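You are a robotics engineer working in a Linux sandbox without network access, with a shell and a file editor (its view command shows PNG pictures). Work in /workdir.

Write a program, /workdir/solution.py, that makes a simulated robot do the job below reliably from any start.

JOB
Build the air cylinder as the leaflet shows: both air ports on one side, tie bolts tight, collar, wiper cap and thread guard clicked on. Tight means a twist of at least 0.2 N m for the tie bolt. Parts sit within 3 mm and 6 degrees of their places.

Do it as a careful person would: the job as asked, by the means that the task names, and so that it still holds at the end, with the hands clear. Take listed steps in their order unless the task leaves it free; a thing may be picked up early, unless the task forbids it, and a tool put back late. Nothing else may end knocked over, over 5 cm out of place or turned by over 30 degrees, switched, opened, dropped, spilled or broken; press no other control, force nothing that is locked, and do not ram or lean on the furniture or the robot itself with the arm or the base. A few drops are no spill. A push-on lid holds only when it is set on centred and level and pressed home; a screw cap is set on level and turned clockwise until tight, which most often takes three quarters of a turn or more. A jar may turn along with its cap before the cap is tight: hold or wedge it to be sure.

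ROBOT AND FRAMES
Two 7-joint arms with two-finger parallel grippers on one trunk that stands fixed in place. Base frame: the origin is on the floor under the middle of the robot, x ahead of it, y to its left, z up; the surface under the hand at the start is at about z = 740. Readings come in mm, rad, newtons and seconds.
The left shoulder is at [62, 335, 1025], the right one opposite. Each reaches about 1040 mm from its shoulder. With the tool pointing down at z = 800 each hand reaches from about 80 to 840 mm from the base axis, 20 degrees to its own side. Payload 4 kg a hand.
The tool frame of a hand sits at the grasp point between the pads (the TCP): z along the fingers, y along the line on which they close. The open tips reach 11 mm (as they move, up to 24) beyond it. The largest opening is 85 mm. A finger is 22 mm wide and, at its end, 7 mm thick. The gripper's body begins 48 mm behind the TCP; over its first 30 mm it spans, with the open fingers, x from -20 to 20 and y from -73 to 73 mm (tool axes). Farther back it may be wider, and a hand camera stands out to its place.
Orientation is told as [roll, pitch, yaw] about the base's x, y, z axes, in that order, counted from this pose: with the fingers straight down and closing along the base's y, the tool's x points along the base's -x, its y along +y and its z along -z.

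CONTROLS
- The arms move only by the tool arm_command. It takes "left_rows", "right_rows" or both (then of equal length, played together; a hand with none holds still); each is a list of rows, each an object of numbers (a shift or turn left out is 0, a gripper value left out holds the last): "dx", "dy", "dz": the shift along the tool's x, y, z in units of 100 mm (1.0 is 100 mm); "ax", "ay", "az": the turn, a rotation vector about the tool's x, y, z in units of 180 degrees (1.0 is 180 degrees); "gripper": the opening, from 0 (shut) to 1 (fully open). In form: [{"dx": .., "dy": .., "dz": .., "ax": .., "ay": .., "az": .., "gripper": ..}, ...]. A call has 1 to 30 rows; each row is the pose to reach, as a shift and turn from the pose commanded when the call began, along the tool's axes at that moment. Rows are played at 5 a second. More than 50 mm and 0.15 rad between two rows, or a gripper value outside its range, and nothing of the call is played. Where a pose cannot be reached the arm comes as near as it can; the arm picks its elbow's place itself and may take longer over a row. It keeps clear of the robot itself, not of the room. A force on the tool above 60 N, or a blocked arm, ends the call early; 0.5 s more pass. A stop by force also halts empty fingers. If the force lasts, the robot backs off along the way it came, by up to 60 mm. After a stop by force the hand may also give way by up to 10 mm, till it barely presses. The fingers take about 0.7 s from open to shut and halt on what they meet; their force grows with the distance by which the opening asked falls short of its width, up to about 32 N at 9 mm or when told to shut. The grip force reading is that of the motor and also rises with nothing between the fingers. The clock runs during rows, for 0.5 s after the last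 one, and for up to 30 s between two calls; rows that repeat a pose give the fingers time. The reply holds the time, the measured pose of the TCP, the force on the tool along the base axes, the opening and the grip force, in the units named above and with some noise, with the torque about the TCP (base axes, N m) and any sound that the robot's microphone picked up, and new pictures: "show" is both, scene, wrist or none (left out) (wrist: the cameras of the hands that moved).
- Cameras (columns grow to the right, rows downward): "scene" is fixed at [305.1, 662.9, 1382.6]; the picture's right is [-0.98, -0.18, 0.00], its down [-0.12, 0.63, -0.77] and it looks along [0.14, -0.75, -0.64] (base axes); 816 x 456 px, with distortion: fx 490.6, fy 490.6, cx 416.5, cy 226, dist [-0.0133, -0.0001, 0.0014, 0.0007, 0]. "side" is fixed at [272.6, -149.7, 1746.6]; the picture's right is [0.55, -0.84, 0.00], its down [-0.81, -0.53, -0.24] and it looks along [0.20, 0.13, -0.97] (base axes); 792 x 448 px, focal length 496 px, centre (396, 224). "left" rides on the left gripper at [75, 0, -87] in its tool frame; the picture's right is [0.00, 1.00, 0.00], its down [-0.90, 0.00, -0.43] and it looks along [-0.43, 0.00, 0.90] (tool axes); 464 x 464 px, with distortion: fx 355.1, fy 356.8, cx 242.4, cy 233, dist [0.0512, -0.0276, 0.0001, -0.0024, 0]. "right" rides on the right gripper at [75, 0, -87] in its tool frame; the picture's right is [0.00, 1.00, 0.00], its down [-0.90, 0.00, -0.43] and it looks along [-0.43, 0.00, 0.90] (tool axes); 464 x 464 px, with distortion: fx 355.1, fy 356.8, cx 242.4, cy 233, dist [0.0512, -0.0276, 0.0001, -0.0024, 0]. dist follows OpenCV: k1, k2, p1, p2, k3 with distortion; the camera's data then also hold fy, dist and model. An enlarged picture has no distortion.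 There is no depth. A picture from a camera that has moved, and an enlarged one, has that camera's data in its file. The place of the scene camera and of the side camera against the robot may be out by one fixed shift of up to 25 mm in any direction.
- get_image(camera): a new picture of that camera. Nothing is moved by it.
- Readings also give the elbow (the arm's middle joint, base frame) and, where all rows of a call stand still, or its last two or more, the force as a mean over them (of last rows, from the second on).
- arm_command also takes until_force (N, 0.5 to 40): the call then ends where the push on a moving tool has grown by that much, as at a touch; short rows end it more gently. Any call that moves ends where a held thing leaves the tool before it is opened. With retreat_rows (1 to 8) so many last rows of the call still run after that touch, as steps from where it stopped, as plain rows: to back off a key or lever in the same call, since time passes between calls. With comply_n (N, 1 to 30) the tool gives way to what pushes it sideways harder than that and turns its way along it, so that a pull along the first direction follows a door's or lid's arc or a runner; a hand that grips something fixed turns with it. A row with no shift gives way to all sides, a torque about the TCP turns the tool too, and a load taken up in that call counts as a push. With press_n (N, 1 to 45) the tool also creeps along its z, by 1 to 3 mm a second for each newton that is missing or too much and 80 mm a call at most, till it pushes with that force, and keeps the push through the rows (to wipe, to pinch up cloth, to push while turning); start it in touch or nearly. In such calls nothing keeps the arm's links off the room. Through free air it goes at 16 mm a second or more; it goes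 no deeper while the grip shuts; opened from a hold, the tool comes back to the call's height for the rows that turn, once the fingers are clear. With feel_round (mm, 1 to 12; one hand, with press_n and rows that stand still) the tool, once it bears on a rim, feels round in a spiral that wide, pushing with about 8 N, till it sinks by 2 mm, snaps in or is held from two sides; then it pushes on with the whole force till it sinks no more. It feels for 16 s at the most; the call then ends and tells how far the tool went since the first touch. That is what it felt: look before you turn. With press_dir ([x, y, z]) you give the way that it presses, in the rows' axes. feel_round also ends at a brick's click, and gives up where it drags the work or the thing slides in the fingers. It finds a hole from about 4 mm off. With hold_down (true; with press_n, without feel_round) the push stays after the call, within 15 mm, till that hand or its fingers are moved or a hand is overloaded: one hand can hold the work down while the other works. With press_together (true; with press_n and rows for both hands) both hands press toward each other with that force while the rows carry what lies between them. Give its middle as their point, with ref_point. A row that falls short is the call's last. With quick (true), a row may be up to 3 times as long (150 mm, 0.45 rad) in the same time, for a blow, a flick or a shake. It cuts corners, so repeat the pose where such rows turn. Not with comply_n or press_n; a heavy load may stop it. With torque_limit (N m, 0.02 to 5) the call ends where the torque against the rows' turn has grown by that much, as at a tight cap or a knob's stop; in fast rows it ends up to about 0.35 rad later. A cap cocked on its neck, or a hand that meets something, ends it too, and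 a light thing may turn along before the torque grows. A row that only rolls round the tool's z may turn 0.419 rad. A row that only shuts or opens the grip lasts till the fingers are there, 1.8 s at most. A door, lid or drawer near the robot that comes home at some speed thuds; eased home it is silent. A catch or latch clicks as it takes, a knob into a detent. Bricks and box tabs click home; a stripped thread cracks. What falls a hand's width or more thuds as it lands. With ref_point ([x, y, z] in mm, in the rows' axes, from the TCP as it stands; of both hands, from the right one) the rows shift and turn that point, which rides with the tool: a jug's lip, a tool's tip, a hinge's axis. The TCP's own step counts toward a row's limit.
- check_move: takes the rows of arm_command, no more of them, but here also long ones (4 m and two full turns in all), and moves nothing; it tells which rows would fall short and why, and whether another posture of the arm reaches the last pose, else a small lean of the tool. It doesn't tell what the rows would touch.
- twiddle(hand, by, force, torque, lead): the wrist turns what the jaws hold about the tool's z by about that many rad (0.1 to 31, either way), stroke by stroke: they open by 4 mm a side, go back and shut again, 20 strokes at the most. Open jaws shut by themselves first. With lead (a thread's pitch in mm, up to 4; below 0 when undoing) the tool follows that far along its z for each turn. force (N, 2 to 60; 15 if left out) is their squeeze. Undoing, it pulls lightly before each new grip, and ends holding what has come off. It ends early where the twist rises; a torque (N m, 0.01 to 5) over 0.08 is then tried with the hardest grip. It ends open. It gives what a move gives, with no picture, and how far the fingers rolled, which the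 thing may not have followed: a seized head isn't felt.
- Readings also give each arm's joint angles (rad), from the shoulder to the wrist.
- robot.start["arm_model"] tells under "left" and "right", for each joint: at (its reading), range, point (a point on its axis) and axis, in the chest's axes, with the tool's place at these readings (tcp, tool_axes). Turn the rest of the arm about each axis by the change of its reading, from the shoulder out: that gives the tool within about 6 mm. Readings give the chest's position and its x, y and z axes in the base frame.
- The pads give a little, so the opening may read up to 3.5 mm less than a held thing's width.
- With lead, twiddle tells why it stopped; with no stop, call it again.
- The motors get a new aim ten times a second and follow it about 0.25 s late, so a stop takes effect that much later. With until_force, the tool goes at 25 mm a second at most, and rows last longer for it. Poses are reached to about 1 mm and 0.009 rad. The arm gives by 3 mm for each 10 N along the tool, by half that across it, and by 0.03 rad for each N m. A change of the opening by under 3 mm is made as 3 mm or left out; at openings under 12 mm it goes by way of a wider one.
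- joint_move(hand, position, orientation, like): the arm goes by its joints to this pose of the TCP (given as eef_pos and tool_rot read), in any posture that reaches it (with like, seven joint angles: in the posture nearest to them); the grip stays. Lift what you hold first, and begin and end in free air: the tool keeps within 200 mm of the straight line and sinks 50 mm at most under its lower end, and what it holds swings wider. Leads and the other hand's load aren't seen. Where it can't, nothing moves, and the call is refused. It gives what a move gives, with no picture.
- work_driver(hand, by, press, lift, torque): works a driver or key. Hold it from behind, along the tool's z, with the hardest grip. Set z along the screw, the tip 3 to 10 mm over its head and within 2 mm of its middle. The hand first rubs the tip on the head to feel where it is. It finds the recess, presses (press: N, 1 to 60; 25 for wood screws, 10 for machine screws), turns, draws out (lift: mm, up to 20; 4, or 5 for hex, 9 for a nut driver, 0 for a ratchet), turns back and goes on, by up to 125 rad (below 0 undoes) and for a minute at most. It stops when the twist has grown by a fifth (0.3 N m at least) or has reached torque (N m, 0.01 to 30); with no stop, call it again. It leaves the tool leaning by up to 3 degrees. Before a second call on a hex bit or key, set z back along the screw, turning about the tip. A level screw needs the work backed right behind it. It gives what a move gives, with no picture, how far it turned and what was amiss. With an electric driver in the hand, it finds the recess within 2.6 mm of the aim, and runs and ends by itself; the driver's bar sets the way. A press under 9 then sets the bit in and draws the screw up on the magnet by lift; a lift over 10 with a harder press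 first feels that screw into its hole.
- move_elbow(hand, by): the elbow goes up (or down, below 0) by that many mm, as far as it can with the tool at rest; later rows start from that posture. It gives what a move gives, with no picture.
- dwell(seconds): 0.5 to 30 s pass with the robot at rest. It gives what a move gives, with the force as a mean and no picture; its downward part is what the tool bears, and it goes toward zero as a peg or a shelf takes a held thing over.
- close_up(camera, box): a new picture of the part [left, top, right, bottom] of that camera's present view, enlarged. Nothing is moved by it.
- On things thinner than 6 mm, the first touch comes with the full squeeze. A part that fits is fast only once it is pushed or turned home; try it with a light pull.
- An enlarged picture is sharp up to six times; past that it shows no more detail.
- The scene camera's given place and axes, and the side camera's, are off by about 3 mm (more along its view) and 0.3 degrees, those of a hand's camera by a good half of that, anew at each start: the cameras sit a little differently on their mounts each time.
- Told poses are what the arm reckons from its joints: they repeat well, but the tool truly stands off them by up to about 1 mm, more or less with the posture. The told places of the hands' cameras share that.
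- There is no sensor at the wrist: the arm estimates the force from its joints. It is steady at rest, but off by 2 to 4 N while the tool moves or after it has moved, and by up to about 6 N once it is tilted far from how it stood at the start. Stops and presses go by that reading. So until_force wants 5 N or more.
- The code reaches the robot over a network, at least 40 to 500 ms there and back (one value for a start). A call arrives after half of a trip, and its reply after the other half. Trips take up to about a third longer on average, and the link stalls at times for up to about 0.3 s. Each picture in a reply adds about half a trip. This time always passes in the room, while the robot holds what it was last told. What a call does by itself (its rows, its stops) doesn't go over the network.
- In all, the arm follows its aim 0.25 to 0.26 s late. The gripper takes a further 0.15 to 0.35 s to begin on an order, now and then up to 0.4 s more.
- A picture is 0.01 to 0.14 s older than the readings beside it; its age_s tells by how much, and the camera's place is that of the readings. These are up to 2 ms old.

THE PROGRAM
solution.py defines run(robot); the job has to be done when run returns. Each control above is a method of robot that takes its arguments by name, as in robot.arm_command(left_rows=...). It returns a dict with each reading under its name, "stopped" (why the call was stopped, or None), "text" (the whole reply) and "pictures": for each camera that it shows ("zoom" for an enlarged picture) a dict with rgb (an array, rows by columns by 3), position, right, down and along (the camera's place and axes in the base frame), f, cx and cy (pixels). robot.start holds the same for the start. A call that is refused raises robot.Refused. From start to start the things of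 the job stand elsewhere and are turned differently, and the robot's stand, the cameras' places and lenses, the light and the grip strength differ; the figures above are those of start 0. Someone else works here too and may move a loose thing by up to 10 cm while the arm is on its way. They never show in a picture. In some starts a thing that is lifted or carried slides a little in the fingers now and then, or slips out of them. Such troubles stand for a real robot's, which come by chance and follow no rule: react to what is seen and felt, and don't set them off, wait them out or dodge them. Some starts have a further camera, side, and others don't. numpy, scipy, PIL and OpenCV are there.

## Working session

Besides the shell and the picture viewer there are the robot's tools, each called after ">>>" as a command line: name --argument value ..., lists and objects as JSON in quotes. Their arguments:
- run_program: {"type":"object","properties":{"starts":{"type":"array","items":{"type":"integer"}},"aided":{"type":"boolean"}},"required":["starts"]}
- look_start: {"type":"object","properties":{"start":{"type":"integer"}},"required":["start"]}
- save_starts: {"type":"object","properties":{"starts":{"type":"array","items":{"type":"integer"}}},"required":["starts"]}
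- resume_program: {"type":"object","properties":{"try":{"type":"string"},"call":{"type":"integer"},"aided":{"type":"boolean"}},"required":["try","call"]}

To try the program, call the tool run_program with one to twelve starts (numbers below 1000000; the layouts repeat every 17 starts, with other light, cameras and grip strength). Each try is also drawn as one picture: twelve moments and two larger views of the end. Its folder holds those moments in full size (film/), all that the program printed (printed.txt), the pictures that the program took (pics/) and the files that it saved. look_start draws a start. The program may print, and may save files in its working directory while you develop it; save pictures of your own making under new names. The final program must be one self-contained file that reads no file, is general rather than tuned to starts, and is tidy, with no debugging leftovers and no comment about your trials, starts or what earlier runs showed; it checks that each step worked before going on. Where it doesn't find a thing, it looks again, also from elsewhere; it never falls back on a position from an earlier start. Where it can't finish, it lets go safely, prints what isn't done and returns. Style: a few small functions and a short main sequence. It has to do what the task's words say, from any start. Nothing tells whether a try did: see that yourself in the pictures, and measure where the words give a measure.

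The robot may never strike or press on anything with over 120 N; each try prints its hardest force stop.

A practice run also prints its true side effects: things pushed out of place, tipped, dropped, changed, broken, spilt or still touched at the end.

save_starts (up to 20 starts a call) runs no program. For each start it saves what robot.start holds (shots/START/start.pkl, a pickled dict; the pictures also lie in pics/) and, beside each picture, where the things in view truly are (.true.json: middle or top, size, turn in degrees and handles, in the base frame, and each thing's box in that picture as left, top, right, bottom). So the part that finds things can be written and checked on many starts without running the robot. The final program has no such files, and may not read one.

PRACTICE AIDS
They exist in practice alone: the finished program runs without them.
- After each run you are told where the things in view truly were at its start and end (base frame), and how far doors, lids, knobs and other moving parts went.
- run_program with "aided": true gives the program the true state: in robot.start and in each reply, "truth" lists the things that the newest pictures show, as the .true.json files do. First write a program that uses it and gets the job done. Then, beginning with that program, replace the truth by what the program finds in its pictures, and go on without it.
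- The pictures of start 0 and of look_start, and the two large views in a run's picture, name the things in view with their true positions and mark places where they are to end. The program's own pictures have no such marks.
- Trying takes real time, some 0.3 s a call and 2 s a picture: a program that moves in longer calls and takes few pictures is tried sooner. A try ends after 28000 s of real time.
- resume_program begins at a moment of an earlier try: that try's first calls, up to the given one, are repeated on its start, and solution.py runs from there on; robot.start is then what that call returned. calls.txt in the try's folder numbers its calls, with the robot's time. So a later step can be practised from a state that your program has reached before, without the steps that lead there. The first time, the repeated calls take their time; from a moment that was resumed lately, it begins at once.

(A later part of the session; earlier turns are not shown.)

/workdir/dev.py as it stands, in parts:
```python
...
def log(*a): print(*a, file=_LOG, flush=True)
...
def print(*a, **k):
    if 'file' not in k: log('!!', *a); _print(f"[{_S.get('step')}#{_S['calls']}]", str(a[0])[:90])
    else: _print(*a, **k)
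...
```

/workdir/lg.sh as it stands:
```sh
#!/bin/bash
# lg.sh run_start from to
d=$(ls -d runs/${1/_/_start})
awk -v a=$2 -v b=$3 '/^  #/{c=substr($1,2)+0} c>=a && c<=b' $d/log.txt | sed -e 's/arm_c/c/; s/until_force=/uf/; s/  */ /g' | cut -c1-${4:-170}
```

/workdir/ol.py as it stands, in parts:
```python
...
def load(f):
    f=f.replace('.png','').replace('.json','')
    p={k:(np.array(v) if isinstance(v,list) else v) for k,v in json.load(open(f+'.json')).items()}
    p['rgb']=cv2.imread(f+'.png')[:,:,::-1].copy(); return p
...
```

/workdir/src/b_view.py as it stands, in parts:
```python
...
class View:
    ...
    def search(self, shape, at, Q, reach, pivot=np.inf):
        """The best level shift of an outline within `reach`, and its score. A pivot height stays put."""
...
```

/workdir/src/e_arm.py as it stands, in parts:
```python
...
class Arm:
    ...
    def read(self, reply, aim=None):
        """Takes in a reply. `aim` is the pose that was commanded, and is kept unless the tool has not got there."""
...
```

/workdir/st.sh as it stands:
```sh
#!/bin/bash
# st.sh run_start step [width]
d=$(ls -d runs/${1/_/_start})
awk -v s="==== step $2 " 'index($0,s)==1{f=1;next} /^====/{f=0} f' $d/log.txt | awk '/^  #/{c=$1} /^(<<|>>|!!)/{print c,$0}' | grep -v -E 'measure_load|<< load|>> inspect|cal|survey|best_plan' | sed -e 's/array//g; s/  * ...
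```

```bash
cd /workdir && ./lg.sh 057_209 686 716 150 | grep -v close_up | head -60; echo; ./lg.sh 057_215 459 468 150; ./lg.sh 057_215 503 510 150;  ./st.sh 057_215 2 150 | head -8
```

```text
 #686 joint r t1939.2 n0 p[850.3, -357.2, 974.7] F[-2.5, -1.6, 1.6] w85.1
 #687 c r t1945.4 n5 uf12 p[849.9, -356.8, 844.0] F[0.1, -0.3, 2.4] w48.4
 fit head [ 854.53 -356.1 740.01] moved [-0.37 -1.11 0.01] rot [ -0. 0. 125.7] score 0.76 col 0.97 vis 0.86
 #689 c r t1947.2 n2 p[849.8, -358.0, 834.1] F[-0.8, 0.6, 0.7] w48.4
 #690 c r t1950.4 n12 uf6 p[850.2, -357.9, 794.5] F[0.2, 0.7, 1.3] w48.4
 #691 c r t1952.5 n4 p[850.3, -358.1, 794.6] F[1.1, 0.9, 0.7] w33.7
 #692 c r t1954.5 n6 p[849.7, -358.1, 814.5] F[2.0, -0.4, -2.9] w33.7
 #693 c r t1956.2 n4 p[849.8, -358.0, 843.7] F[0.4, 0.0, -3.0] w33.7
>> put goal [604.14 67.45 871. ] entry 940
 #694 c r t1958.2 n6 p[849.3, -358.1, 1014.9] F[-1.4, 0.5, -2.9] w33.7
 #695 joint r t1961.8 n0 p[605.2, 62.7, 1014.0] F[-1.4, -0.2, -3.4] w33.7
 #696 c r t1963.1 n2 uf12 p[605.7, 62.6, 1007.1] F[-1.3, -0.7, -5.7] w33.7
>> measure_load 
 fit head [604.82 67.48 952.8 ] moved [0.44 0.32 0.29] rot [ 0.2 0.2 -154. ] score 0.64 col 0.83 vis 0.81
<< load [-19.26 0.3 51.01] world tilt [ 0.2 0.2 -154. ]
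 fit base [604.14 67.45 740. ] moved [0. 0. 0.] rot [ -0. 0. -154.] score 0.00 col 0.99 vis 0.00
 #699 c r t1965.6 n2 p[605.0, 62.7, 999.6] F[2.7, 0.0, -2.8] w33.7
 #700 c r t1969.0 n27 uf6 p[605.3, 63.0, 966.5] F[-0.5, -0.3, -5.7] w33.7 STOP stopped in row 13 (right hand): the force on the tool changed by as mu
 #701 c r t1972.9 n16 uf6 p[604.7, 62.4, 929.6] F[1.5, -0.9, -4.8] w33.7 STOP stopped in row 15 (right hand): the force on the tool changed by as mu
 #702 c r t1990.5 n9 press_n=8 p[604.1, 62.3, 924.9] F[2.2, 2.1, 3.5] w33.1
 #703 c r t1991.8 n2 uf6 p[604.4, 62.6, 924.8] F[0.4, 0.5, 6.1] w33.1
 #704 c r t1994.3 n4 p[604.6, 62.5, 925.0] F[0.5, 1.2, -0.6] w48.1
 #705 c r t1996.1 n5 p[602.2, 62.0, 941.6] F[0.1, 0.2, 0.7] w48.1
 #706 c r t1997.3 n2 p[603.9, 62.1, 948.1] F[0.2, 0.1, -0.9] w48.1
>> inspect 
 #707 c r t1998.6 n2 p[604.3, 62.3, 975.3] F[-0.6, 1.3, -1.4] w48.1
 #708 joint r t2009.3 n0 p[603.7, 22.2, 1000.7] F[1.3, -0.6, -1.1] w48.1
 #709 c r t2010.9 n2 uf12 p[604.1, 21.8, 1000.3] F[1.4, 0.2, -1.6] w85.1
 fit base [603.94 67.73 739.99] moved [-0.2 0.28 -0.01] rot [ 0. 0. -154.] score 0.77 col 0.64 vis 0.35
 fit head [603.78 67.44 871.62] moved [-0.06 0.41 -0.88] rot [ -0.1 0. -157. ] score 0.77 col 0.87 vis 0.87
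 #712 joint r t2024.7 n0 p[560.7, 78.8, 1001.0] F[2.0, 0.0, -1.0] w85.1
 #713 c r t2025.9 n2 uf12 p[560.6, 78.8, 1000.6] F[1.9, 0.0, -1.1] w85.1
 fit base [603.13 67.67 740.44] moved [-0.81 -0.05 0.44] rot [ -0. 0. -154.] score 0.80 col 0.75 vis 0.35
 fit head [603.08 67.53 871.96] moved [ 0.05 -0.05 0.96] rot [ -0. 0.1 -157. ] score 0.64 col 1.00 vis 0.80
<< inspect (array([ 0.65, -0.24, 0.62]), array([-0.1, 0. , -3. ]))
 judged 0.32 dz 1.5 col 0.87 vis 0.87
>> press_home 
 #716 joint r t2036.3 n0 p[606.4, 67.9, 973.2] F[2.4, 1.5, 1.7] w85.1

 #459 c r t1153.6 n2 p[469.6, 26.9, 973.7] F[-1.2, -1.5, -0.9] w85.3
 #460 joint r t1160.2 n0 p[239.5, -330.0, 1120.4] F[-0.8, -1.3, -0.4] w85.3
 #461 c r t1161.3 n2 uf12 p[239.6, -330.0, 1120.3] F[-0.8, -1.4, -0.3] w85.3
 #462 joint l t1165.7 n0 p[461.9, 69.9, 975.3] F[0.8, 0.2, 3.0] w85.3
 #463 c l t1169.8 n3 uf12 p[461.8, 69.8, 896.4] F[0.8, -0.3, 4.1] w30.0
 #464 c l t1171.6 n4 p[461.8, 69.7, 896.6] F[0.9, -0.4, 3.9] w18.9
 #465 c l t1174.3 n10 uf6 p[462.2, 69.7, 876.2] F[0.1, 0.7, 4.5] w18.9 STOP stopped in row 10 (left hand): the force on the tool changed by as muc
 #466 c l t1176.8 n9 press_n=25 p[462.6, 69.0, 875.4] F[-3.1, 3.5, 25.1] w19.2
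 #467 c l t1178.2 n3 p[462.4, 69.4, 878.9] F[0.0, 1.4, 2.2] w18.9
 #468 c l t1179.5 n3 p[462.8, 68.8, 890.5] F[1.4, 0.7, 1.1] w18.9
 #503 joint r t1252.6 n0 p[469.7, 64.7, 975.5] F[-0.5, -2.8, 0.1] w85.3
 #504 c r t1256.7 n3 uf12 p[469.3, 64.7, 896.0] F[-2.3, -1.7, 1.4] w29.7
 #505 c r t1258.5 n4 p[469.4, 64.5, 896.8] F[-2.1, -1.8, 0.4] w18.9
 #506 c r t1261.2 n10 uf6 p[469.8, 64.2, 876.3] F[-1.1, -3.4, 2.3] w18.9 STOP stopped in row 10 (right hand): the force on the tool changed by as mu
 #507 c r t1263.7 n9 press_n=30 p[470.0, 65.3, 874.6] F[-5.7, -8.1, 29.4] w19.7 HEARD snap
 #508 c r t1264.9 n3 p[469.5, 64.9, 874.9] F[-1.0, -3.5, 6.8] w18.9
 #509 c r t1266.2 n3 p[469.6, 65.0, 887.2] F[-1.7, -1.8, -1.1] w18.9
 #510 c r t1268.1 n4 p[469.8, 64.9, 887.3] F[-1.6, -1.9, -1.2] w29.7
>> inspect 
 >> pick bumper ring [354.87 -6.38 740. ] left cost 0.6 lean 0.07 rise 0
#96 >> put goal [469.92 71.92 780. ] entry 785
#100 !! Trouble: the bumper ring is not seen in the fingers
#140 << inspect None
#152 << identify bumper ring near [396. -88. 744.] views 3 score 0.55 (([395.29, -88.07, 744. ]), ([0., 0., 1.])) 2s
#152 >> pick bumper ring [395.29 -88.07 740. ] left cost 2.2 lean 0.07 rise 0
#161 >> put goal [469.97 72.5 780. ] entry 785
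#175 << inspect (([0.32, 0.07, 0.14]), ([-0., 0., 0.]))
```

```bash
cd /workdir && ./lg.sh 057_209 819 830 150 | grep -v close_up; python3 - <<'EOF'
import glob,re,collections
c=collections.Counter(); n=collections.Counter()
for d in sorted(glob.glob('runs/04[5-9]*')+glob.glob('runs/05[27]*')):
    try: L=open(d+'/log.txt').read().split('\n')
    except: continue
    for i,l in enumerate(L):
        if l.startswith('>> pick'): name=re.match(r'>> pick (\D*?) \[',l).group(1); n[name]+=1
        if 'press_n=8' in l:
            c[name]+=1
            z=lambda x:re.search(r'p\[.*?, ([\d.]+)\] F\[.*?, ([-\d.]+)\]',x).groups() if ' p[' in x else None
            print(d[5:],name,[z(x) for x in L[i-2:i+2]])
print(c,n)
EOF
```

```text
 #819 c r t2283.2 n2 p[603.2, 65.4, 1013.7] F[1.3, 1.8, -3.4] w33.7
 #820 joint r t2284.4 n0 p[602.0, 65.3, 1013.3] F[-0.3, 2.2, -3.4] w33.7
 #821 c r t2285.8 n2 uf12 p[602.3, 65.7, 1005.5] F[-0.5, -0.8, -2.2] w33.7
>> measure_load 
 fit head [603.93 67.82 952.93] moved [0.32 0.11 0.6 ] rot [ 0. 0.1 -153.9] score 0.63 col 0.97 vis 0.83
<< load [-5.12 0.17 52.39] world tilt [ 0. 0.1 -153.9]
 fit base [603.51 67.7 740.14] moved [ 0.22 -0.1 0.14] rot [ -0. -0. -153.9] score 0.76 col 0.95 vis 0.20
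 #824 c r t2288.3 n2 p[601.7, 65.4, 998.6] F[1.4, 0.1, -5.4] w33.7
 #825 c r t2294.2 n27 uf6 p[602.2, 65.8, 928.8] F[1.5, 0.1, -3.2] w33.7 STOP stopped in row 26 (right hand): the force on the tool changed by as mu
 #826 c r t2311.8 n9 press_n=8 p[601.9, 66.0, 923.6] F[0.7, -0.1, 5.2] w33.1
 #827 c r t2313.0 n2 uf6 p[602.2, 66.3, 923.6] F[-1.5, -1.3, 7.3] w33.1
 #828 c r t2315.9 n4 p[601.8, 66.0, 923.6] F[-0.4, 0.3, -0.1] w48.1
 #829 c r t2317.7 n5 p[600.9, 66.4, 941.6] F[-0.2, 1.6, 0.0] w48.1
 #830 c r t2318.9 n2 p[602.0, 66.6, 945.9] F[0.4, 0.2, -1.0] w48.1
>> inspect 
046_start85 guide ring [('849.5', '0.9'), ('849.6', '1.4'), ('815.4', '1.8'), ('815.4', '1.8')]
046_start92 base [('773.6', '-12.8'), ('773.6', '-11.5'), ('772.7', '-5.3'), ('772.7', '-12.2')]
047_start100 guide ring [('852.4', '0.4'), ('852.6', '-0.1'), ('827.0', '6.6'), ('827.0', '7.0')]
047_start100 piston seal [('880.3', '0.3'), ('853.9', '-2.8'), ('845.3', '1.0'), ('845.3', '0.3')]
047_start101 guide ring [('853.5', '-0.5'), ('852.9', '-0.8'), ('828.1', '8.1'), ('828.1', '8.5')]
047_start101 piston seal [('880.4', '1.6'), ('852.6', '0.0'), ('845.0', '7.2'), ('845.0', '7.2')]
047_start102 piston seal [('852.6', '-1.2'), ('851.8', '-1.5'), ('817.7', '6.4'), ('817.7', '6.2')]
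047_start104 guide ring [('852.3', '2.1'), ('852.0', '2.2'), ('827.4', '3.3'), ('827.4', '3.0')]
047_start104 piston seal [('881.0', '2.1'), ('852.7', '0.3'), ('845.1', '2.8'), ('845.1', '3.2')]
047_start105 guide ring [('852.5', '1.6'), ('852.4', '1.3'), ('827.7', '1.2'), ('827.7', '1.3')]
049_start107 piston seal [('852.5', '1.5'), ('851.6', '1.3'), ('821.0', '-0.2'), ('821.0', '-0.3')]
049_start109 piston seal [('852.4', '1.5'), ('852.2', '1.6'), ('818.3', '1.6'), ('818.3', '1.1')]
049_start110 guide ring [('852.2', '-1.5'), ('851.8', '-1.5'), ('826.8', '-1.1'), ('826.8', '-1.7')]
049_start111 piston seal [('851.7', '1.2'), ('819.9', '4.2'), ('818.0', '9.4'), ('817.9', '10.9')]
049_start112 piston seal [('852.6', '1.6'), ('852.1', '0.5'), ('817.8', '1.5'), ('817.8', '1.1')]
049_start112 piston seal [('880.9', '0.7'), ('852.4', '-0.6'), ('845.2', '0.1'), ('845.2', '0.0')]
049_start113 piston seal [('852.1', '-1.0'), ('852.1', '-1.1'), ('817.9', '-0.8'), ('817.9', '-0.9')]
049_start113 guide ring [('851.9', '-1.6'), ('852.0', '-1.1'), ('827.2', '-0.7'), ('827.2', '-1.1')]
049_start114 guide ring [('854.2', '0.2'), ('853.7', '0.8'), ('828.5', '8.2'), ('828.5', '8.4')]
049_start114 piston seal [('880.5', '1.0'), ('852.1', '-0.8'), ('844.8', '0.7'), ('844.9', '0.8')]
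049_start115 guide ring [('853.4', '-0.1'), ('853.9', '0.2'), ('827.9', '1.6'), ('827.8', '2.7')]
049_start116 thread guard [('977.1', '-0.1'), ('970.4', '1.2'), ('969.2', '7.2'), ('969.1', '0.7')]
049_start117 piston seal [('880.5', '-1.0'), ('852.1', '-0.9'), ('844.8', '1.2'), ('844.8', '1.2')]
049_start118 piston seal [('880.1', '0.6'), ('852.8', '0.7'), ('845.3', '1.1'), ('845.3', '0.8')]
049_start119 piston seal [('881.5', '-2.6'), ('852.3', '-2.2'), ('844.8', '-1.0'), ('844.8', '-1.3')]
052_start200 guide ring [('853.0', '3.3'), ('853.0', '2.4'), ('827.4', '1.9'), ('827.5', '1.8')]
052_start202 magnet ring [('880.6', '-0.2'), ('840.9', '-0.5'), ('840.5', '8.2'), ('840.5', '12.8')]
052_start202 magnet ring [('858.9', '-0.4'), ('858.9', '-0.9'), ('840.8', '-0.8'), ('840.8', '2.4')]
052_start203 piston seal [('851.8', '0.4'), ('851.7', '0.3'), ('818.1', '1.8'), ('818.1', '1.7')]
052_start203 guide ring [('852.2', '1.1'), ('851.7', '0.6'), ('845.5', '2.6'), ('845.3', '1.9')]
052_start203 guide ring [('853.3', '1.8'), ('853.5', '1.4'), ('846.8', '9.6'), ('846.8', '1.3')]
052_start203 guide ring [('848.3', '1.1'), ('848.2', '0.2'), ('846.6', '7.8'), ('846.7', '1.2')]
052_start203 guide ring [('852.0', '-1.6'), ('851.1', '-1.5'), ('844.0', '0.5'), ('843.5', '-0.1')]
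052_start203 guide ring [('878.5', '1.0'), ('828.8', '2.3'), ('826.9', '1.1'), ('826.7', '3.9')]
052_start205 guide ring [('853.1', '2.5'), ('853.2', '2.6'), ('827.6', '3.3'), ('827.5', '4.6')]
052_start205 piston seal [('880.8', '2.5'), ('852.8', '2.4'), ('845.5', '2.8'), ('845.5', '2.4')]
052_start207 piston seal [('880.6', '0.3'), ('847.3', '4.1'), ('846.6', '8.0'), ('846.5', '8.9')]
057_start209 piston seal [('852.4', '-0.8'), ('853.2', '0.6'), ('821.0', '6.4'), ('821.0', '6.6')]
057_start209 head [('966.5', '-5.7'), ('929.6', '-4.8'), ('924.9', '3.5'), ('924.8', '6.1')]
057_start209 head [('998.6', '-5.4'), ('928.8', '-3.2'), ('923.6', '5.2'), ('923.6', '7.3')]
057_start210 base [('774.4', '-12.2'), ('774.3', '-9.7'), ('773.0', '-4.3'), ('773.2', '-8.4')]
057_start210 piston seal [('852.1', '0.2'), ('852.0', '0.2'), ('818.2', '0.1'), ('818.2', '-0.6')]
057_start210 piston seal [('880.8', '-1.2'), ('851.7', '0.2'), ('845.0', '5.5'), ('845.0', '5.6')]
057_start212 piston seal [('880.6', '0.6'), ('820.8', '1.9'), ('820.5', '6.1'), ('820.4', '11.4')]
057_start212 piston seal [('856.8', '0.2'), ('853.2', '1.0'), ('820.0', '2.7'), ('820.0', '2.2')]
057_start213 piston seal [('880.7', '0.2'), ('853.1', '0.8'), ('845.0', '8.1'), ('845.0', '7.8')]
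057_start214 guide ring [('852.7', '0.0'), ('852.3', '0.3'), ('828.1', '5.9'), ('828.1', '7.2')]
057_start215 piston seal [('881.1', '1.0'), ('852.0', '-0.8'), ('843.9', '10.2'), ('843.9', '10.5')]
Counter({'piston seal': 24, 'guide ring': 17, 'base': 2, 'magnet ring': 2, 'head': 2, 'thread guard': 1}) Counter({'tie bolt': 147, 'bumper ring': 88, 'piston seal': 76, 'piston rod': 57, 'stepped seal': 48, 'barrel seal': 47, 'collar': 47, 'wiper cap': 46, 'magnet ring': 43, 'guide ring': 42, 'barrel': 42, 'guide bush': 42, 'piston disc': 37, 'head': 36, 'thread guard': 33, 'base': 8})
```

```bash
cd /workdir && ./st.sh 057_213 15 150 | head -20; ./lg.sh 057_213 978 986 220; grep -l "blocked" runs/0[45]*/log.txt; python3 - <<'EOF'
import pickle,glob
for d in sorted(glob.glob('runs/04[3-9]*')+glob.glob('runs/05*')):
    try: D=pickle.load(open(d+'/dev.pkl','rb'))
    except: continue
    for k,(n,r) in (D['replies'] or {}).items():
        if r.get('stopped') and 'blocked' in r['stopped']:
            h='right' if 'right hand' in r['stopped'] else 'left'
            print(d[5:],k,r['stopped'][:140],'\n   ',r[h+'_eef_pos'],r[h+'_tool_rot'],'elbow',r[h+'_elbow'],r[h+'_joint angles'],'rack',D['states'][max(D['states'])]['rack'][0])
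EOF
```

```text
#841 >> pick tie bolt [566.88 -279.21 745.5 ] right cost 1.9 lean 0.07 rise 0
#849 >> put goal [499. 47.21 770. ] entry 940
#851 !! DROP tie bolt k 0.89 [516.61 10.59 960.86]
#855 !! Trouble: the tie bolt slipped out of the fingers
#885 << inspect None
#896 << identify tie bolt near [462. -57. 750.] views 3 score 0.43 (([461.41, -56.76, 748.09]), ([-0.65, -0.76, 0.06])) 2s
#896 >> pick tie bolt [513.58 3.81 743.08] right cost 7.4 lean 0.48 rise 0
#902 !! Trouble: the fingers do not get down round the tie bolt
#934 << inspect None
#934 >> pick tie bolt [573.77 -120.43 745.5 ] right cost 1.5 lean 0.15 rise 0
#937 !! Trouble: the tie bolt is not where it was
#968 << inspect None
#979 << identify tie bolt near [463. -58. 747.] views 3 score 0.44 (([461.39, -56.87, 748.24]), ([-0.65, -0.76, 0.06])) 3s
#979 << plan_aside tie bolt cost 1.5 (([481. , -51. , 752.7]), ([-1., 0., 0.]), 24.8) 1s
#979 >> pick tie bolt [513.56 3.71 743.3 ] right cost 9.5 lean 0.49 rise 0
#985 !! Trouble: stopped in row 12 (right hand): the arm was blocked (upper arm on something outside); the commanded pose is now the measured one
#1016 << inspect None
#1027 << identify tie bolt near [461. -57. 748.] views 3 score 0.43 (([461.46, -56.81, 748.46]), ([-0.65, -0.76, 0.06])) 3s
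#1027 << plan_aside tie bolt cost 1.0 (([481. , -111. , 752.7]), ([-1., 0., 0.]), 6) 1s
#1027 >> pick tie bolt [513.67 3.74 743.56] right cost 11.0 lean 0.46 rise 0
 #978 c r t2727.3 n3 uf12 p[360.2, -30.9, 906.5] F[-1.0, -0.3, 0.3] w85.1
 #979 close_up right
<< identify tie bolt near [463. -58. 747.] views 3 score 0.44 (array([461.39, -56.87, 748.24]), array([-0.65, -0.76, 0.06])) 3s
<< best_plan cost 9.5 0s
<< plan_aside tie bolt cost 1.5 (array([481. , -51. , 752.7]), array([-1., 0., 0.]), 24.8) 1s
>> pick tie bolt [513.56 3.71 743.3 ] right cost 9.5 lean 0.49 rise 0
 #980 c r t2733.8 n3 p[360.0, -30.3, 973.9] F[-2.0, -0.5, 0.8] w85.1
 #981 joint r t2746.0 n0 p[410.1, -121.3, 983.4] F[0.2, 0.1, -1.9] w85.1
 #982 c r t2752.8 n5 uf12 p[410.4, -121.6, 841.3] F[0.3, -0.7, -1.8] w39.0
 #983 close_up right
 fit tie bolt [512.98 3.49 742.93] moved [-0.58 -0.22 -0.37] rot [ 43.3 -37.3 -42.4] score 0.58 col 0.92 vis 1.00
 #984 c r t2754.8 n2 p[409.4, -121.7, 831.5] F[0.6, 0.0, -0.2] w39.0
 #985 c r t2758.9 n17 uf6 p[411.8, -117.8, 798.7] F[0.3, 0.7, -1.9] w39.0 STOP stopped in row 12 (right hand): the arm was blocked (upper arm on some
!! Trouble: stopped in row 12 (right hand): the arm was blocked (upper arm on something outside); the commanded pose is now the measured one
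>> survey 
 #986 c r t2761.4 n6 p[411.5, -118.7, 981.9] F[0.2, 0.0, -0.3] w39.0
runs/042_start87/log.txt
runs/051_start113/log.txt
runs/057_start213/log.txt
051_start113 662 stopped in row 1 (right hand): the arm was blocked (upper arm on something outside); the commanded pose is now the measured one 
    [347.1, -37.8, 979.4] [0.009, 1.124, -1.564] elbow [247.0, -436.0, 1386.9] [-0.483, 0.545, -0.696, 2.335, -1.379, 0.792, 2.688] rack [567.5, -40.5, 740.0]
057_start213 985 stopped in row 12 (right hand): the arm was blocked (upper arm on something outside); the commanded pose is now the measured one 
    [411.8, -117.8, 798.7] [0.173, -0.462, 0.789] elbow [332.0, -427.9, 1331.2] [-0.323, 0.768, -0.817, 2.307, -1.094, -0.166, -1.443] rack [569.0, -45.0, 740.0]
```

```bash
cd /workdir && ls && wc -l src/*.py && cat src/h_job.py
```

```text
ba.py
ba2.py
benches.pkl
build.py
calL0.npy
cand.pkl
core.py
dev.py
dv.py
e1.py
e2.py
e3.py
e4.py
e5.py
e6.py
ed.py
exp1.py
exp2.py
exp3.py
exp3_full.py
exp4.py
exp5.py
exp_common.py
fitlib.py
lay.py
lg.sh
m1.png
m2.png
meas.py
mont.py
ol.py
pics
runs
se.py
sf.py
shots
slides.py
slips.py
solution.py
src
src_bak1
src_bak2
src_bak3
src_bak4
src_bak5
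src_bak6
src_bak7
st.sh
start0
t1.py
t10.py
t11.py
t12.py
t13.py
t14.py
t15.py
t16.py
t17.py
t18.pkl
t18.py
t19.py
t2.py
t20.py
t21.py
t22.py
t23.py
t24.py
t25.py
t26.py
t27.py
t28.py
t29.py
t3.py
t30.py
t31.py
t4.py
t5.py
t6.py
t7.py
t8.py
t9.py
vt.py
x1.py
x10.py
x11.py
x12.py
x2.py
x3.py
x4.py
x5.py
x6.py
x7.py
x8.py
x9.py
xlib.py
  233 src/a_geometry.py
  168 src/b_view.py
  218 src/c_find.py
  222 src/d_bench.py
  200 src/e_arm.py
  237 src/f_plan.py
  310 src/g_moves.py
  267 src/h_job.py
 1855 total


# ---------------------------------------------------------------- the job

# The steps of the leaflet: each part, and where it sits above the underside of the base.
STACK = (('barrel seal', 34), ('bumper ring', 40), ('piston rod', 24.5), ('piston seal', 53.7), ('guide ring', 63),
         ('magnet ring', 73), ('piston seal', 81), ('piston disc', 89.7), ('collar', 98), ('barrel', 38),
         ('stepped seal', 128), ('head', 131))
TOP = (('guide bush', 152), ('wiper cap', 169), ('thread guard', 185))
CROSSWISE = (0, 2, 1, 3)  # the corners of the head, in the order in which their bolts are worked on
BOLT_START = 30           # the height of a bolt's tip where its thread takes
RUN_DOWN = 33.5           # how far a bolt turns until it is about to bear on the head
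TIGHT = 0.32              # N m
ATTEMPTS = 8


def seat(bench, name, height, corner=None):
    """The pose that a part is to have on the cylinder."""
    anchor = bench.anchor()
    place = np.zeros(3) if corner is None else rz(corner * np.pi / 2) @ HOLE
    return Part(name, np.append(anchor.point(place)[:2], bench.base.at[2] + height), anchor.Q)


def seated(part, goal):
    twist = abs(heading(part.Q @ goal.Q.T)) if part.shape.plate else 0
    return abs(part.at[2] - goal.at[2]) < 3 and gap(part.at, goal.at) < 5 and tilt(part.Q) < 0.08 and twist < 0.022


def over_seat(view, home):
    """The pose at or above its seat in which the view shows a part best, and the score.

    A short part may hang askew, and a wide ring may also have slid off the axis and dipped into what is below.
    """
    def settle(guesses, reach):
        part = max((judge(view, guess, reach) for guess in guesses), key=lambda t: t[0])[1]
        at, Q, _ = view.fit(part.gauge, part.at, part.Q, 1, (0.4, 0.4, 2, 0.03, 0.03, 0.03))
        sunk = home.at[2] - at[2] + part.shape.radius * tilt(Q)
        score, part = judge(view, Part(home.name, at, Q), 0)
        return score * (sunk < 2.5 + slack or tilt(Q) < 0.08), part

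    slack = 8 if RECIPES[home.name].inside else 0
    found = [settle([home.raised(h) for h in np.arange(-3, 48, 1.5)], 0.7)]
    if found[0][0] < (0.4 if slack else 0.25) and home.shape.height < 20:
        askew = product(range(-6, 10, 3) if slack else range(0, 44, 3), range(0, slack + 1, 4), SPINS[::3], (0.15, 0.3))
        found.append(settle([Part(home.name, home.at + rz(a) @ [-off, 0, h + slope * home.shape.radius], rz(a) @ ry(slope))
                             for h, off, a, slope in askew], 2.5))
    return max(found, key=lambda t: t[0])


def inspect(cell, goal):
    """Looks for a part on the cylinder, from a second side unless it is seen in the pose that `goal()` gives."""
    face, yaws, found = goal().shape.face[2] * UP, SPINS, [(0.3 if goal().gauge is KNOB else 0.18, None)]
    for _ in range(2):
        arm = view_cylinder(cell, cell.arms, goal().at + face + 10 * UP, yaws)
        home = goal()
        view = arm.zoom(np.vstack([home.showpiece(), home.raised(45).showpiece()]), 6)
        score, part = over_seat(view.hide(cell.bench.in_front_of(None, (home.at + face)[2])), home)
        found.append((score * (1.3 if seated(part, home) else 1), part))
        if score > found[0][0] and seated(part, home):
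            break
        yaws = yaws[np.cos(yaws - heading(arm.R @ DOWN)) < 0.4]
    return max(found, key=lambda t: t[0])[1]


def trace(cell, goal):
    """Looks for a part on the cylinder, and all the way up the rod if it is one that may jam there."""
    snug = 0 < goal().shape.profile[:, 0].min() < 9
    for lift in np.arange(0, cell.bench.summit() - goal().at[2], 50) if snug else [0]:
        part = inspect(cell, lambda: goal().raised(lift))
        if part:
            return part
    return None


def press_home(cell, part, home, force):
    """Pushes a part down with the tips of the fingers, which straddle the rod; one of them meets its high side."""
    opening, top = 2 * part.shape.face[0] + 2.3, part.shape.height
    above = part.at[2] - home.at[2] + 20
    hand, spins = cloud(opening + 10, opening), np.array([rz(a) for a in SPINS])
    relief, options = cell.bench.relief(cell.bench.flush_with(part)), []
    for arm, lean in product(cell.arms, (0, 0.3, -0.3, 0.56, -0.56, 0.7, -0.7)):
        R = spins @ tool(0, lean)
        at = home.at + top * UP - R @ [11 * np.sign(lean), 0, tip(opening)]
        costs = effort(arm, relief, at, R, hand, above) + cell.change_over(arm) + 20 * abs(spins[..., 0] @ part.Q[:, 2])
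        options.append((costs.min(), arm, at[costs.argmin()], R[costs.argmin()]))
    cost, arm, at, R = min(options, key=lambda t: t[0])
    if np.isfinite(cost):
        cell.travel(arm, at + above * UP, R, opening + 11)
        arm.grip(opening)
        arm.move(at - 3 * UP, step=3, touch=6)
        arm.press(force)
        arm.rise(15)
        arm.grip(opening + 11)


def best_plan(cell, parts, goal, entry):
    """The plan for that one of the parts which is best brought to the goal, and the part. A fallen one comes first."""
    options = [(plan_carry(cell, part, goal, entry, RECIPES[part.name]), part) for part in parts]
    return min(options, key=lambda t: t[0].cost + 12 * t[1].upright)


def fetch(cell, goal, astray=None):
    """Carries a loose part to the cylinder; by way of the table if it has fallen over, or if one arm can't.

    `astray` is a part that sits badly on the cylinder, and is to be set on anew.
    """
    bench, name, entry = cell.bench, goal().name, cell.bench.summit()
    if not astray and name in bench.missing():
        raise Trouble(f'a {name} is not found')
    seen = astray and astray.shape.colour is not METAL and examine(cell, name, astray.middle)[1]
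    if seen and np.linalg.norm(seen.middle - astray.middle) < 12:
        astray = seen
    for detours_left in (2, 1, 0):
        plan, part = best_plan(cell, [astray] if astray else [p for p in bench.loose if p.name == name], goal(), entry)
        bar = plan.cost + 8 if not part.upright and name != 'tie bolt' else plan.cost - 6
        if astray and plan.arm or bar < 2 or not detours_left:
            break
        detour, spot = plan_aside(cell, part)
        if detour.cost + 12 * (not spot or not spot.upright) >= bar:
            break
        set_aside(cell, part, detour, spot)
        astray = None
    if plan.arm is None:
        if part.shape.reversible and tilt(part.Q) > 1.3:
            part.at, part.Q = part.reversed()
        raise Trouble(f'no arm can bring the {name} to the cylinder')
    if cell.witness is not plan.arm:
        view_cylinder(cell, [plan.arm], bench.anchor().point([0, 0, 40]))
    pick(cell, part, plan)
    put(cell, plan, goal, entry)


def reject(cell, part):
    """Takes a part off that sits in its place but does not click, and notes that it is upside down."""
    plan, spot = plan_aside(cell, part)
    if plan.arm is None:
        raise Trouble(f'no arm can take the {part.name} off')
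    set_aside(cell, part, plan, spot)
    spot.at, spot.Q = spot.reversed()


def mount(cell, attempt, name, height, corner=None):
    """Sets one part in its place and checks that it sits there."""
    def goal():
        return seat(cell.bench, name, height, corner)

    def clicked():
        return RECIPES[name].clicks and any('snap' in arm.sounds for arm in cell.arms)

    def home(part):
        return seated(part, goal()) and (clicked() or not RECIPES[name].clicks)

    part = trace(cell, goal) if attempt else None
    if not clicked() and (part is None or attempt % 2 == 0 and not home(part)):
        if attempt and part is None:
            retrieve(cell, name)
        if part and part.shape.reversible and seated(part, goal()):
            reject(cell, part)
            part = None
        fetch(cell, goal, part)
        part = inspect(cell, goal)
    if part and not home(part) and name != 'tie bolt':
        press_home(cell, part, goal(), min(25 + 5 * attempt, 40))
        part = inspect(cell, goal)
    if part is None:
        raise Trouble(f'the {name} is not seen on the cylinder')
    if not home(part):
        raise Trouble(f'the {name} is not home')
    cell.bench.built.append(Part(name, goal().at, rz(heading(part.Q))))
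    for arm in cell.arms:
        arm.sounds = ''


def screw(cell, bolt, angle):
    """Turns a bolt clockwise by `angle`, or until it is tight. Returns how far it went and whether it is tight."""
    grasp, spins = upright_grasp('tie bolt', 0, 151, 24.8), np.array([rz(a) for a in SPINS])
    at, R = tool_pose(grasp, bolt, spins)
    relief = cell.bench.relief([bolt] + cell.bench.flush_with(bolt))
    costs = np.array([effort(arm, relief, at, R, cloud(38, 24.6), 30) + cell.change_over(arm)
                      + arm.strain(at, rz(1.3) @ R) + arm.strain(at, rz(-1.3) @ R) for arm in cell.arms])
    i, k = np.unravel_index(costs.argmin(), costs.shape)
    arm = cell.arms[i]
    cell.travel(arm, at[k] + 30 * UP, R[k], 38)
    locate_cylinder(cell, arm)
    knob = tool_pose(grasp, bolt)[0]
    if arm.move(knob, step=4, touch=6) and arm.at[2] > knob[2] + 2.5:
        raise arm.mishap('the fingers do not get down round the knob')
    turned, stopped = 0, ''
    while angle - turned > 0.2 and not stopped:
        reply = cell.robot.twiddle(hand=arm.hand, by=float(min(angle - turned, 31)), force=25, torque=TIGHT, lead=1)
        turned, stopped = turned + reply['fingers rolled'], arm.read(reply)
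        bolt.at = bolt.at - reply['fingers rolled'] / (2 * np.pi) * UP
    arm.rise(25)
    return turned, 'torque' in stopped


def tighten(cell, attempt):
    """Runs the bolts down, then goes round them crosswise until none of them gives any more."""
    bolts = [part for part in cell.bench.built if part.name == 'tie bolt']
    for bolt in bolts:
        left = RUN_DOWN - (cell.bench.base.at[2] + BOLT_START - bolt.at[2]) * 2 * np.pi
        if left > 1:
            screw(cell, bolt, left)
    for _ in range(8):
        results = [screw(cell, bolt, 2.5) for bolt in bolts]
        if all(tight and turned < 1 for turned, tight in results):
            return
    raise Trouble('the bolts do not get tight')


def get_ready(cell, attempt):
    """Finds the parts, calibrates the cameras, and brings the base within reach of both arms if it is far off."""
    for arm in cell.arms:
        arm.read(cell.robot.move_elbow(hand=arm.hand, by=100))
    survey(cell, attempt)
    for name in cell.bench.missing() * bool(cell.bench.built):
        retrieve(cell, name)
    if cell.bench.missing():
        raise Trouble('not found: ' + ', '.join(cell.bench.missing()))
    for arm in cell.arms[::-1]:
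        if not arm.correction.any():
            calibrate(cell, arm)
    base = cell.bench.base
    if remoteness(cell, base.at) > 80:
        plan, spot = plan_aside(cell, base)
        if plan.arm and remoteness(cell, spot.at) < remoteness(cell, base.at) - 50:
            set_aside(cell, base, plan, spot)


def persist(cell, task, *args):
    """Carries out a task. After a trouble it empties the hand, looks the bench over, and tries again."""
    for attempt in range(ATTEMPTS):
        try:
            put_back(cell)
            if attempt and task is not get_ready:
                survey(cell, attempt - 1)
            return task(cell, attempt, *args)
        except cell.faults as fault:
            print(f'Trouble: {fault}')
    raise Trouble('it went wrong too often')


def leave(cell):
    """Lets go of whatever is held, and takes the hands clear."""
    for step in (put_back, set_down, Cell.park):
        try:
            step(cell)
        except cell.faults as fault:
            print(f'Trouble: {fault}')


def run(robot):
    cell = Cell(robot)
    steps = [('find the parts', get_ready)]
    steps += [(f'mount the {name}', mount, name, height) for name, height in STACK]
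    steps += [(f'set in tie bolt {k + 1}', mount, 'tie bolt', BOLT_START, corner) for k, corner in enumerate(CROSSWISE)]
    steps += [('tighten the tie bolts', tighten)]
    steps += [(f'mount the {name}', mount, name, height) for name, height in TOP]
    try:
        while steps:
            persist(cell, *steps[0][1:])
            steps.pop(0)
        print('The cylinder is assembled.')
    except Trouble:
        print('Not done: ' + '; '.join(step[0] for step in steps))
    finally:
        leave(cell)
```

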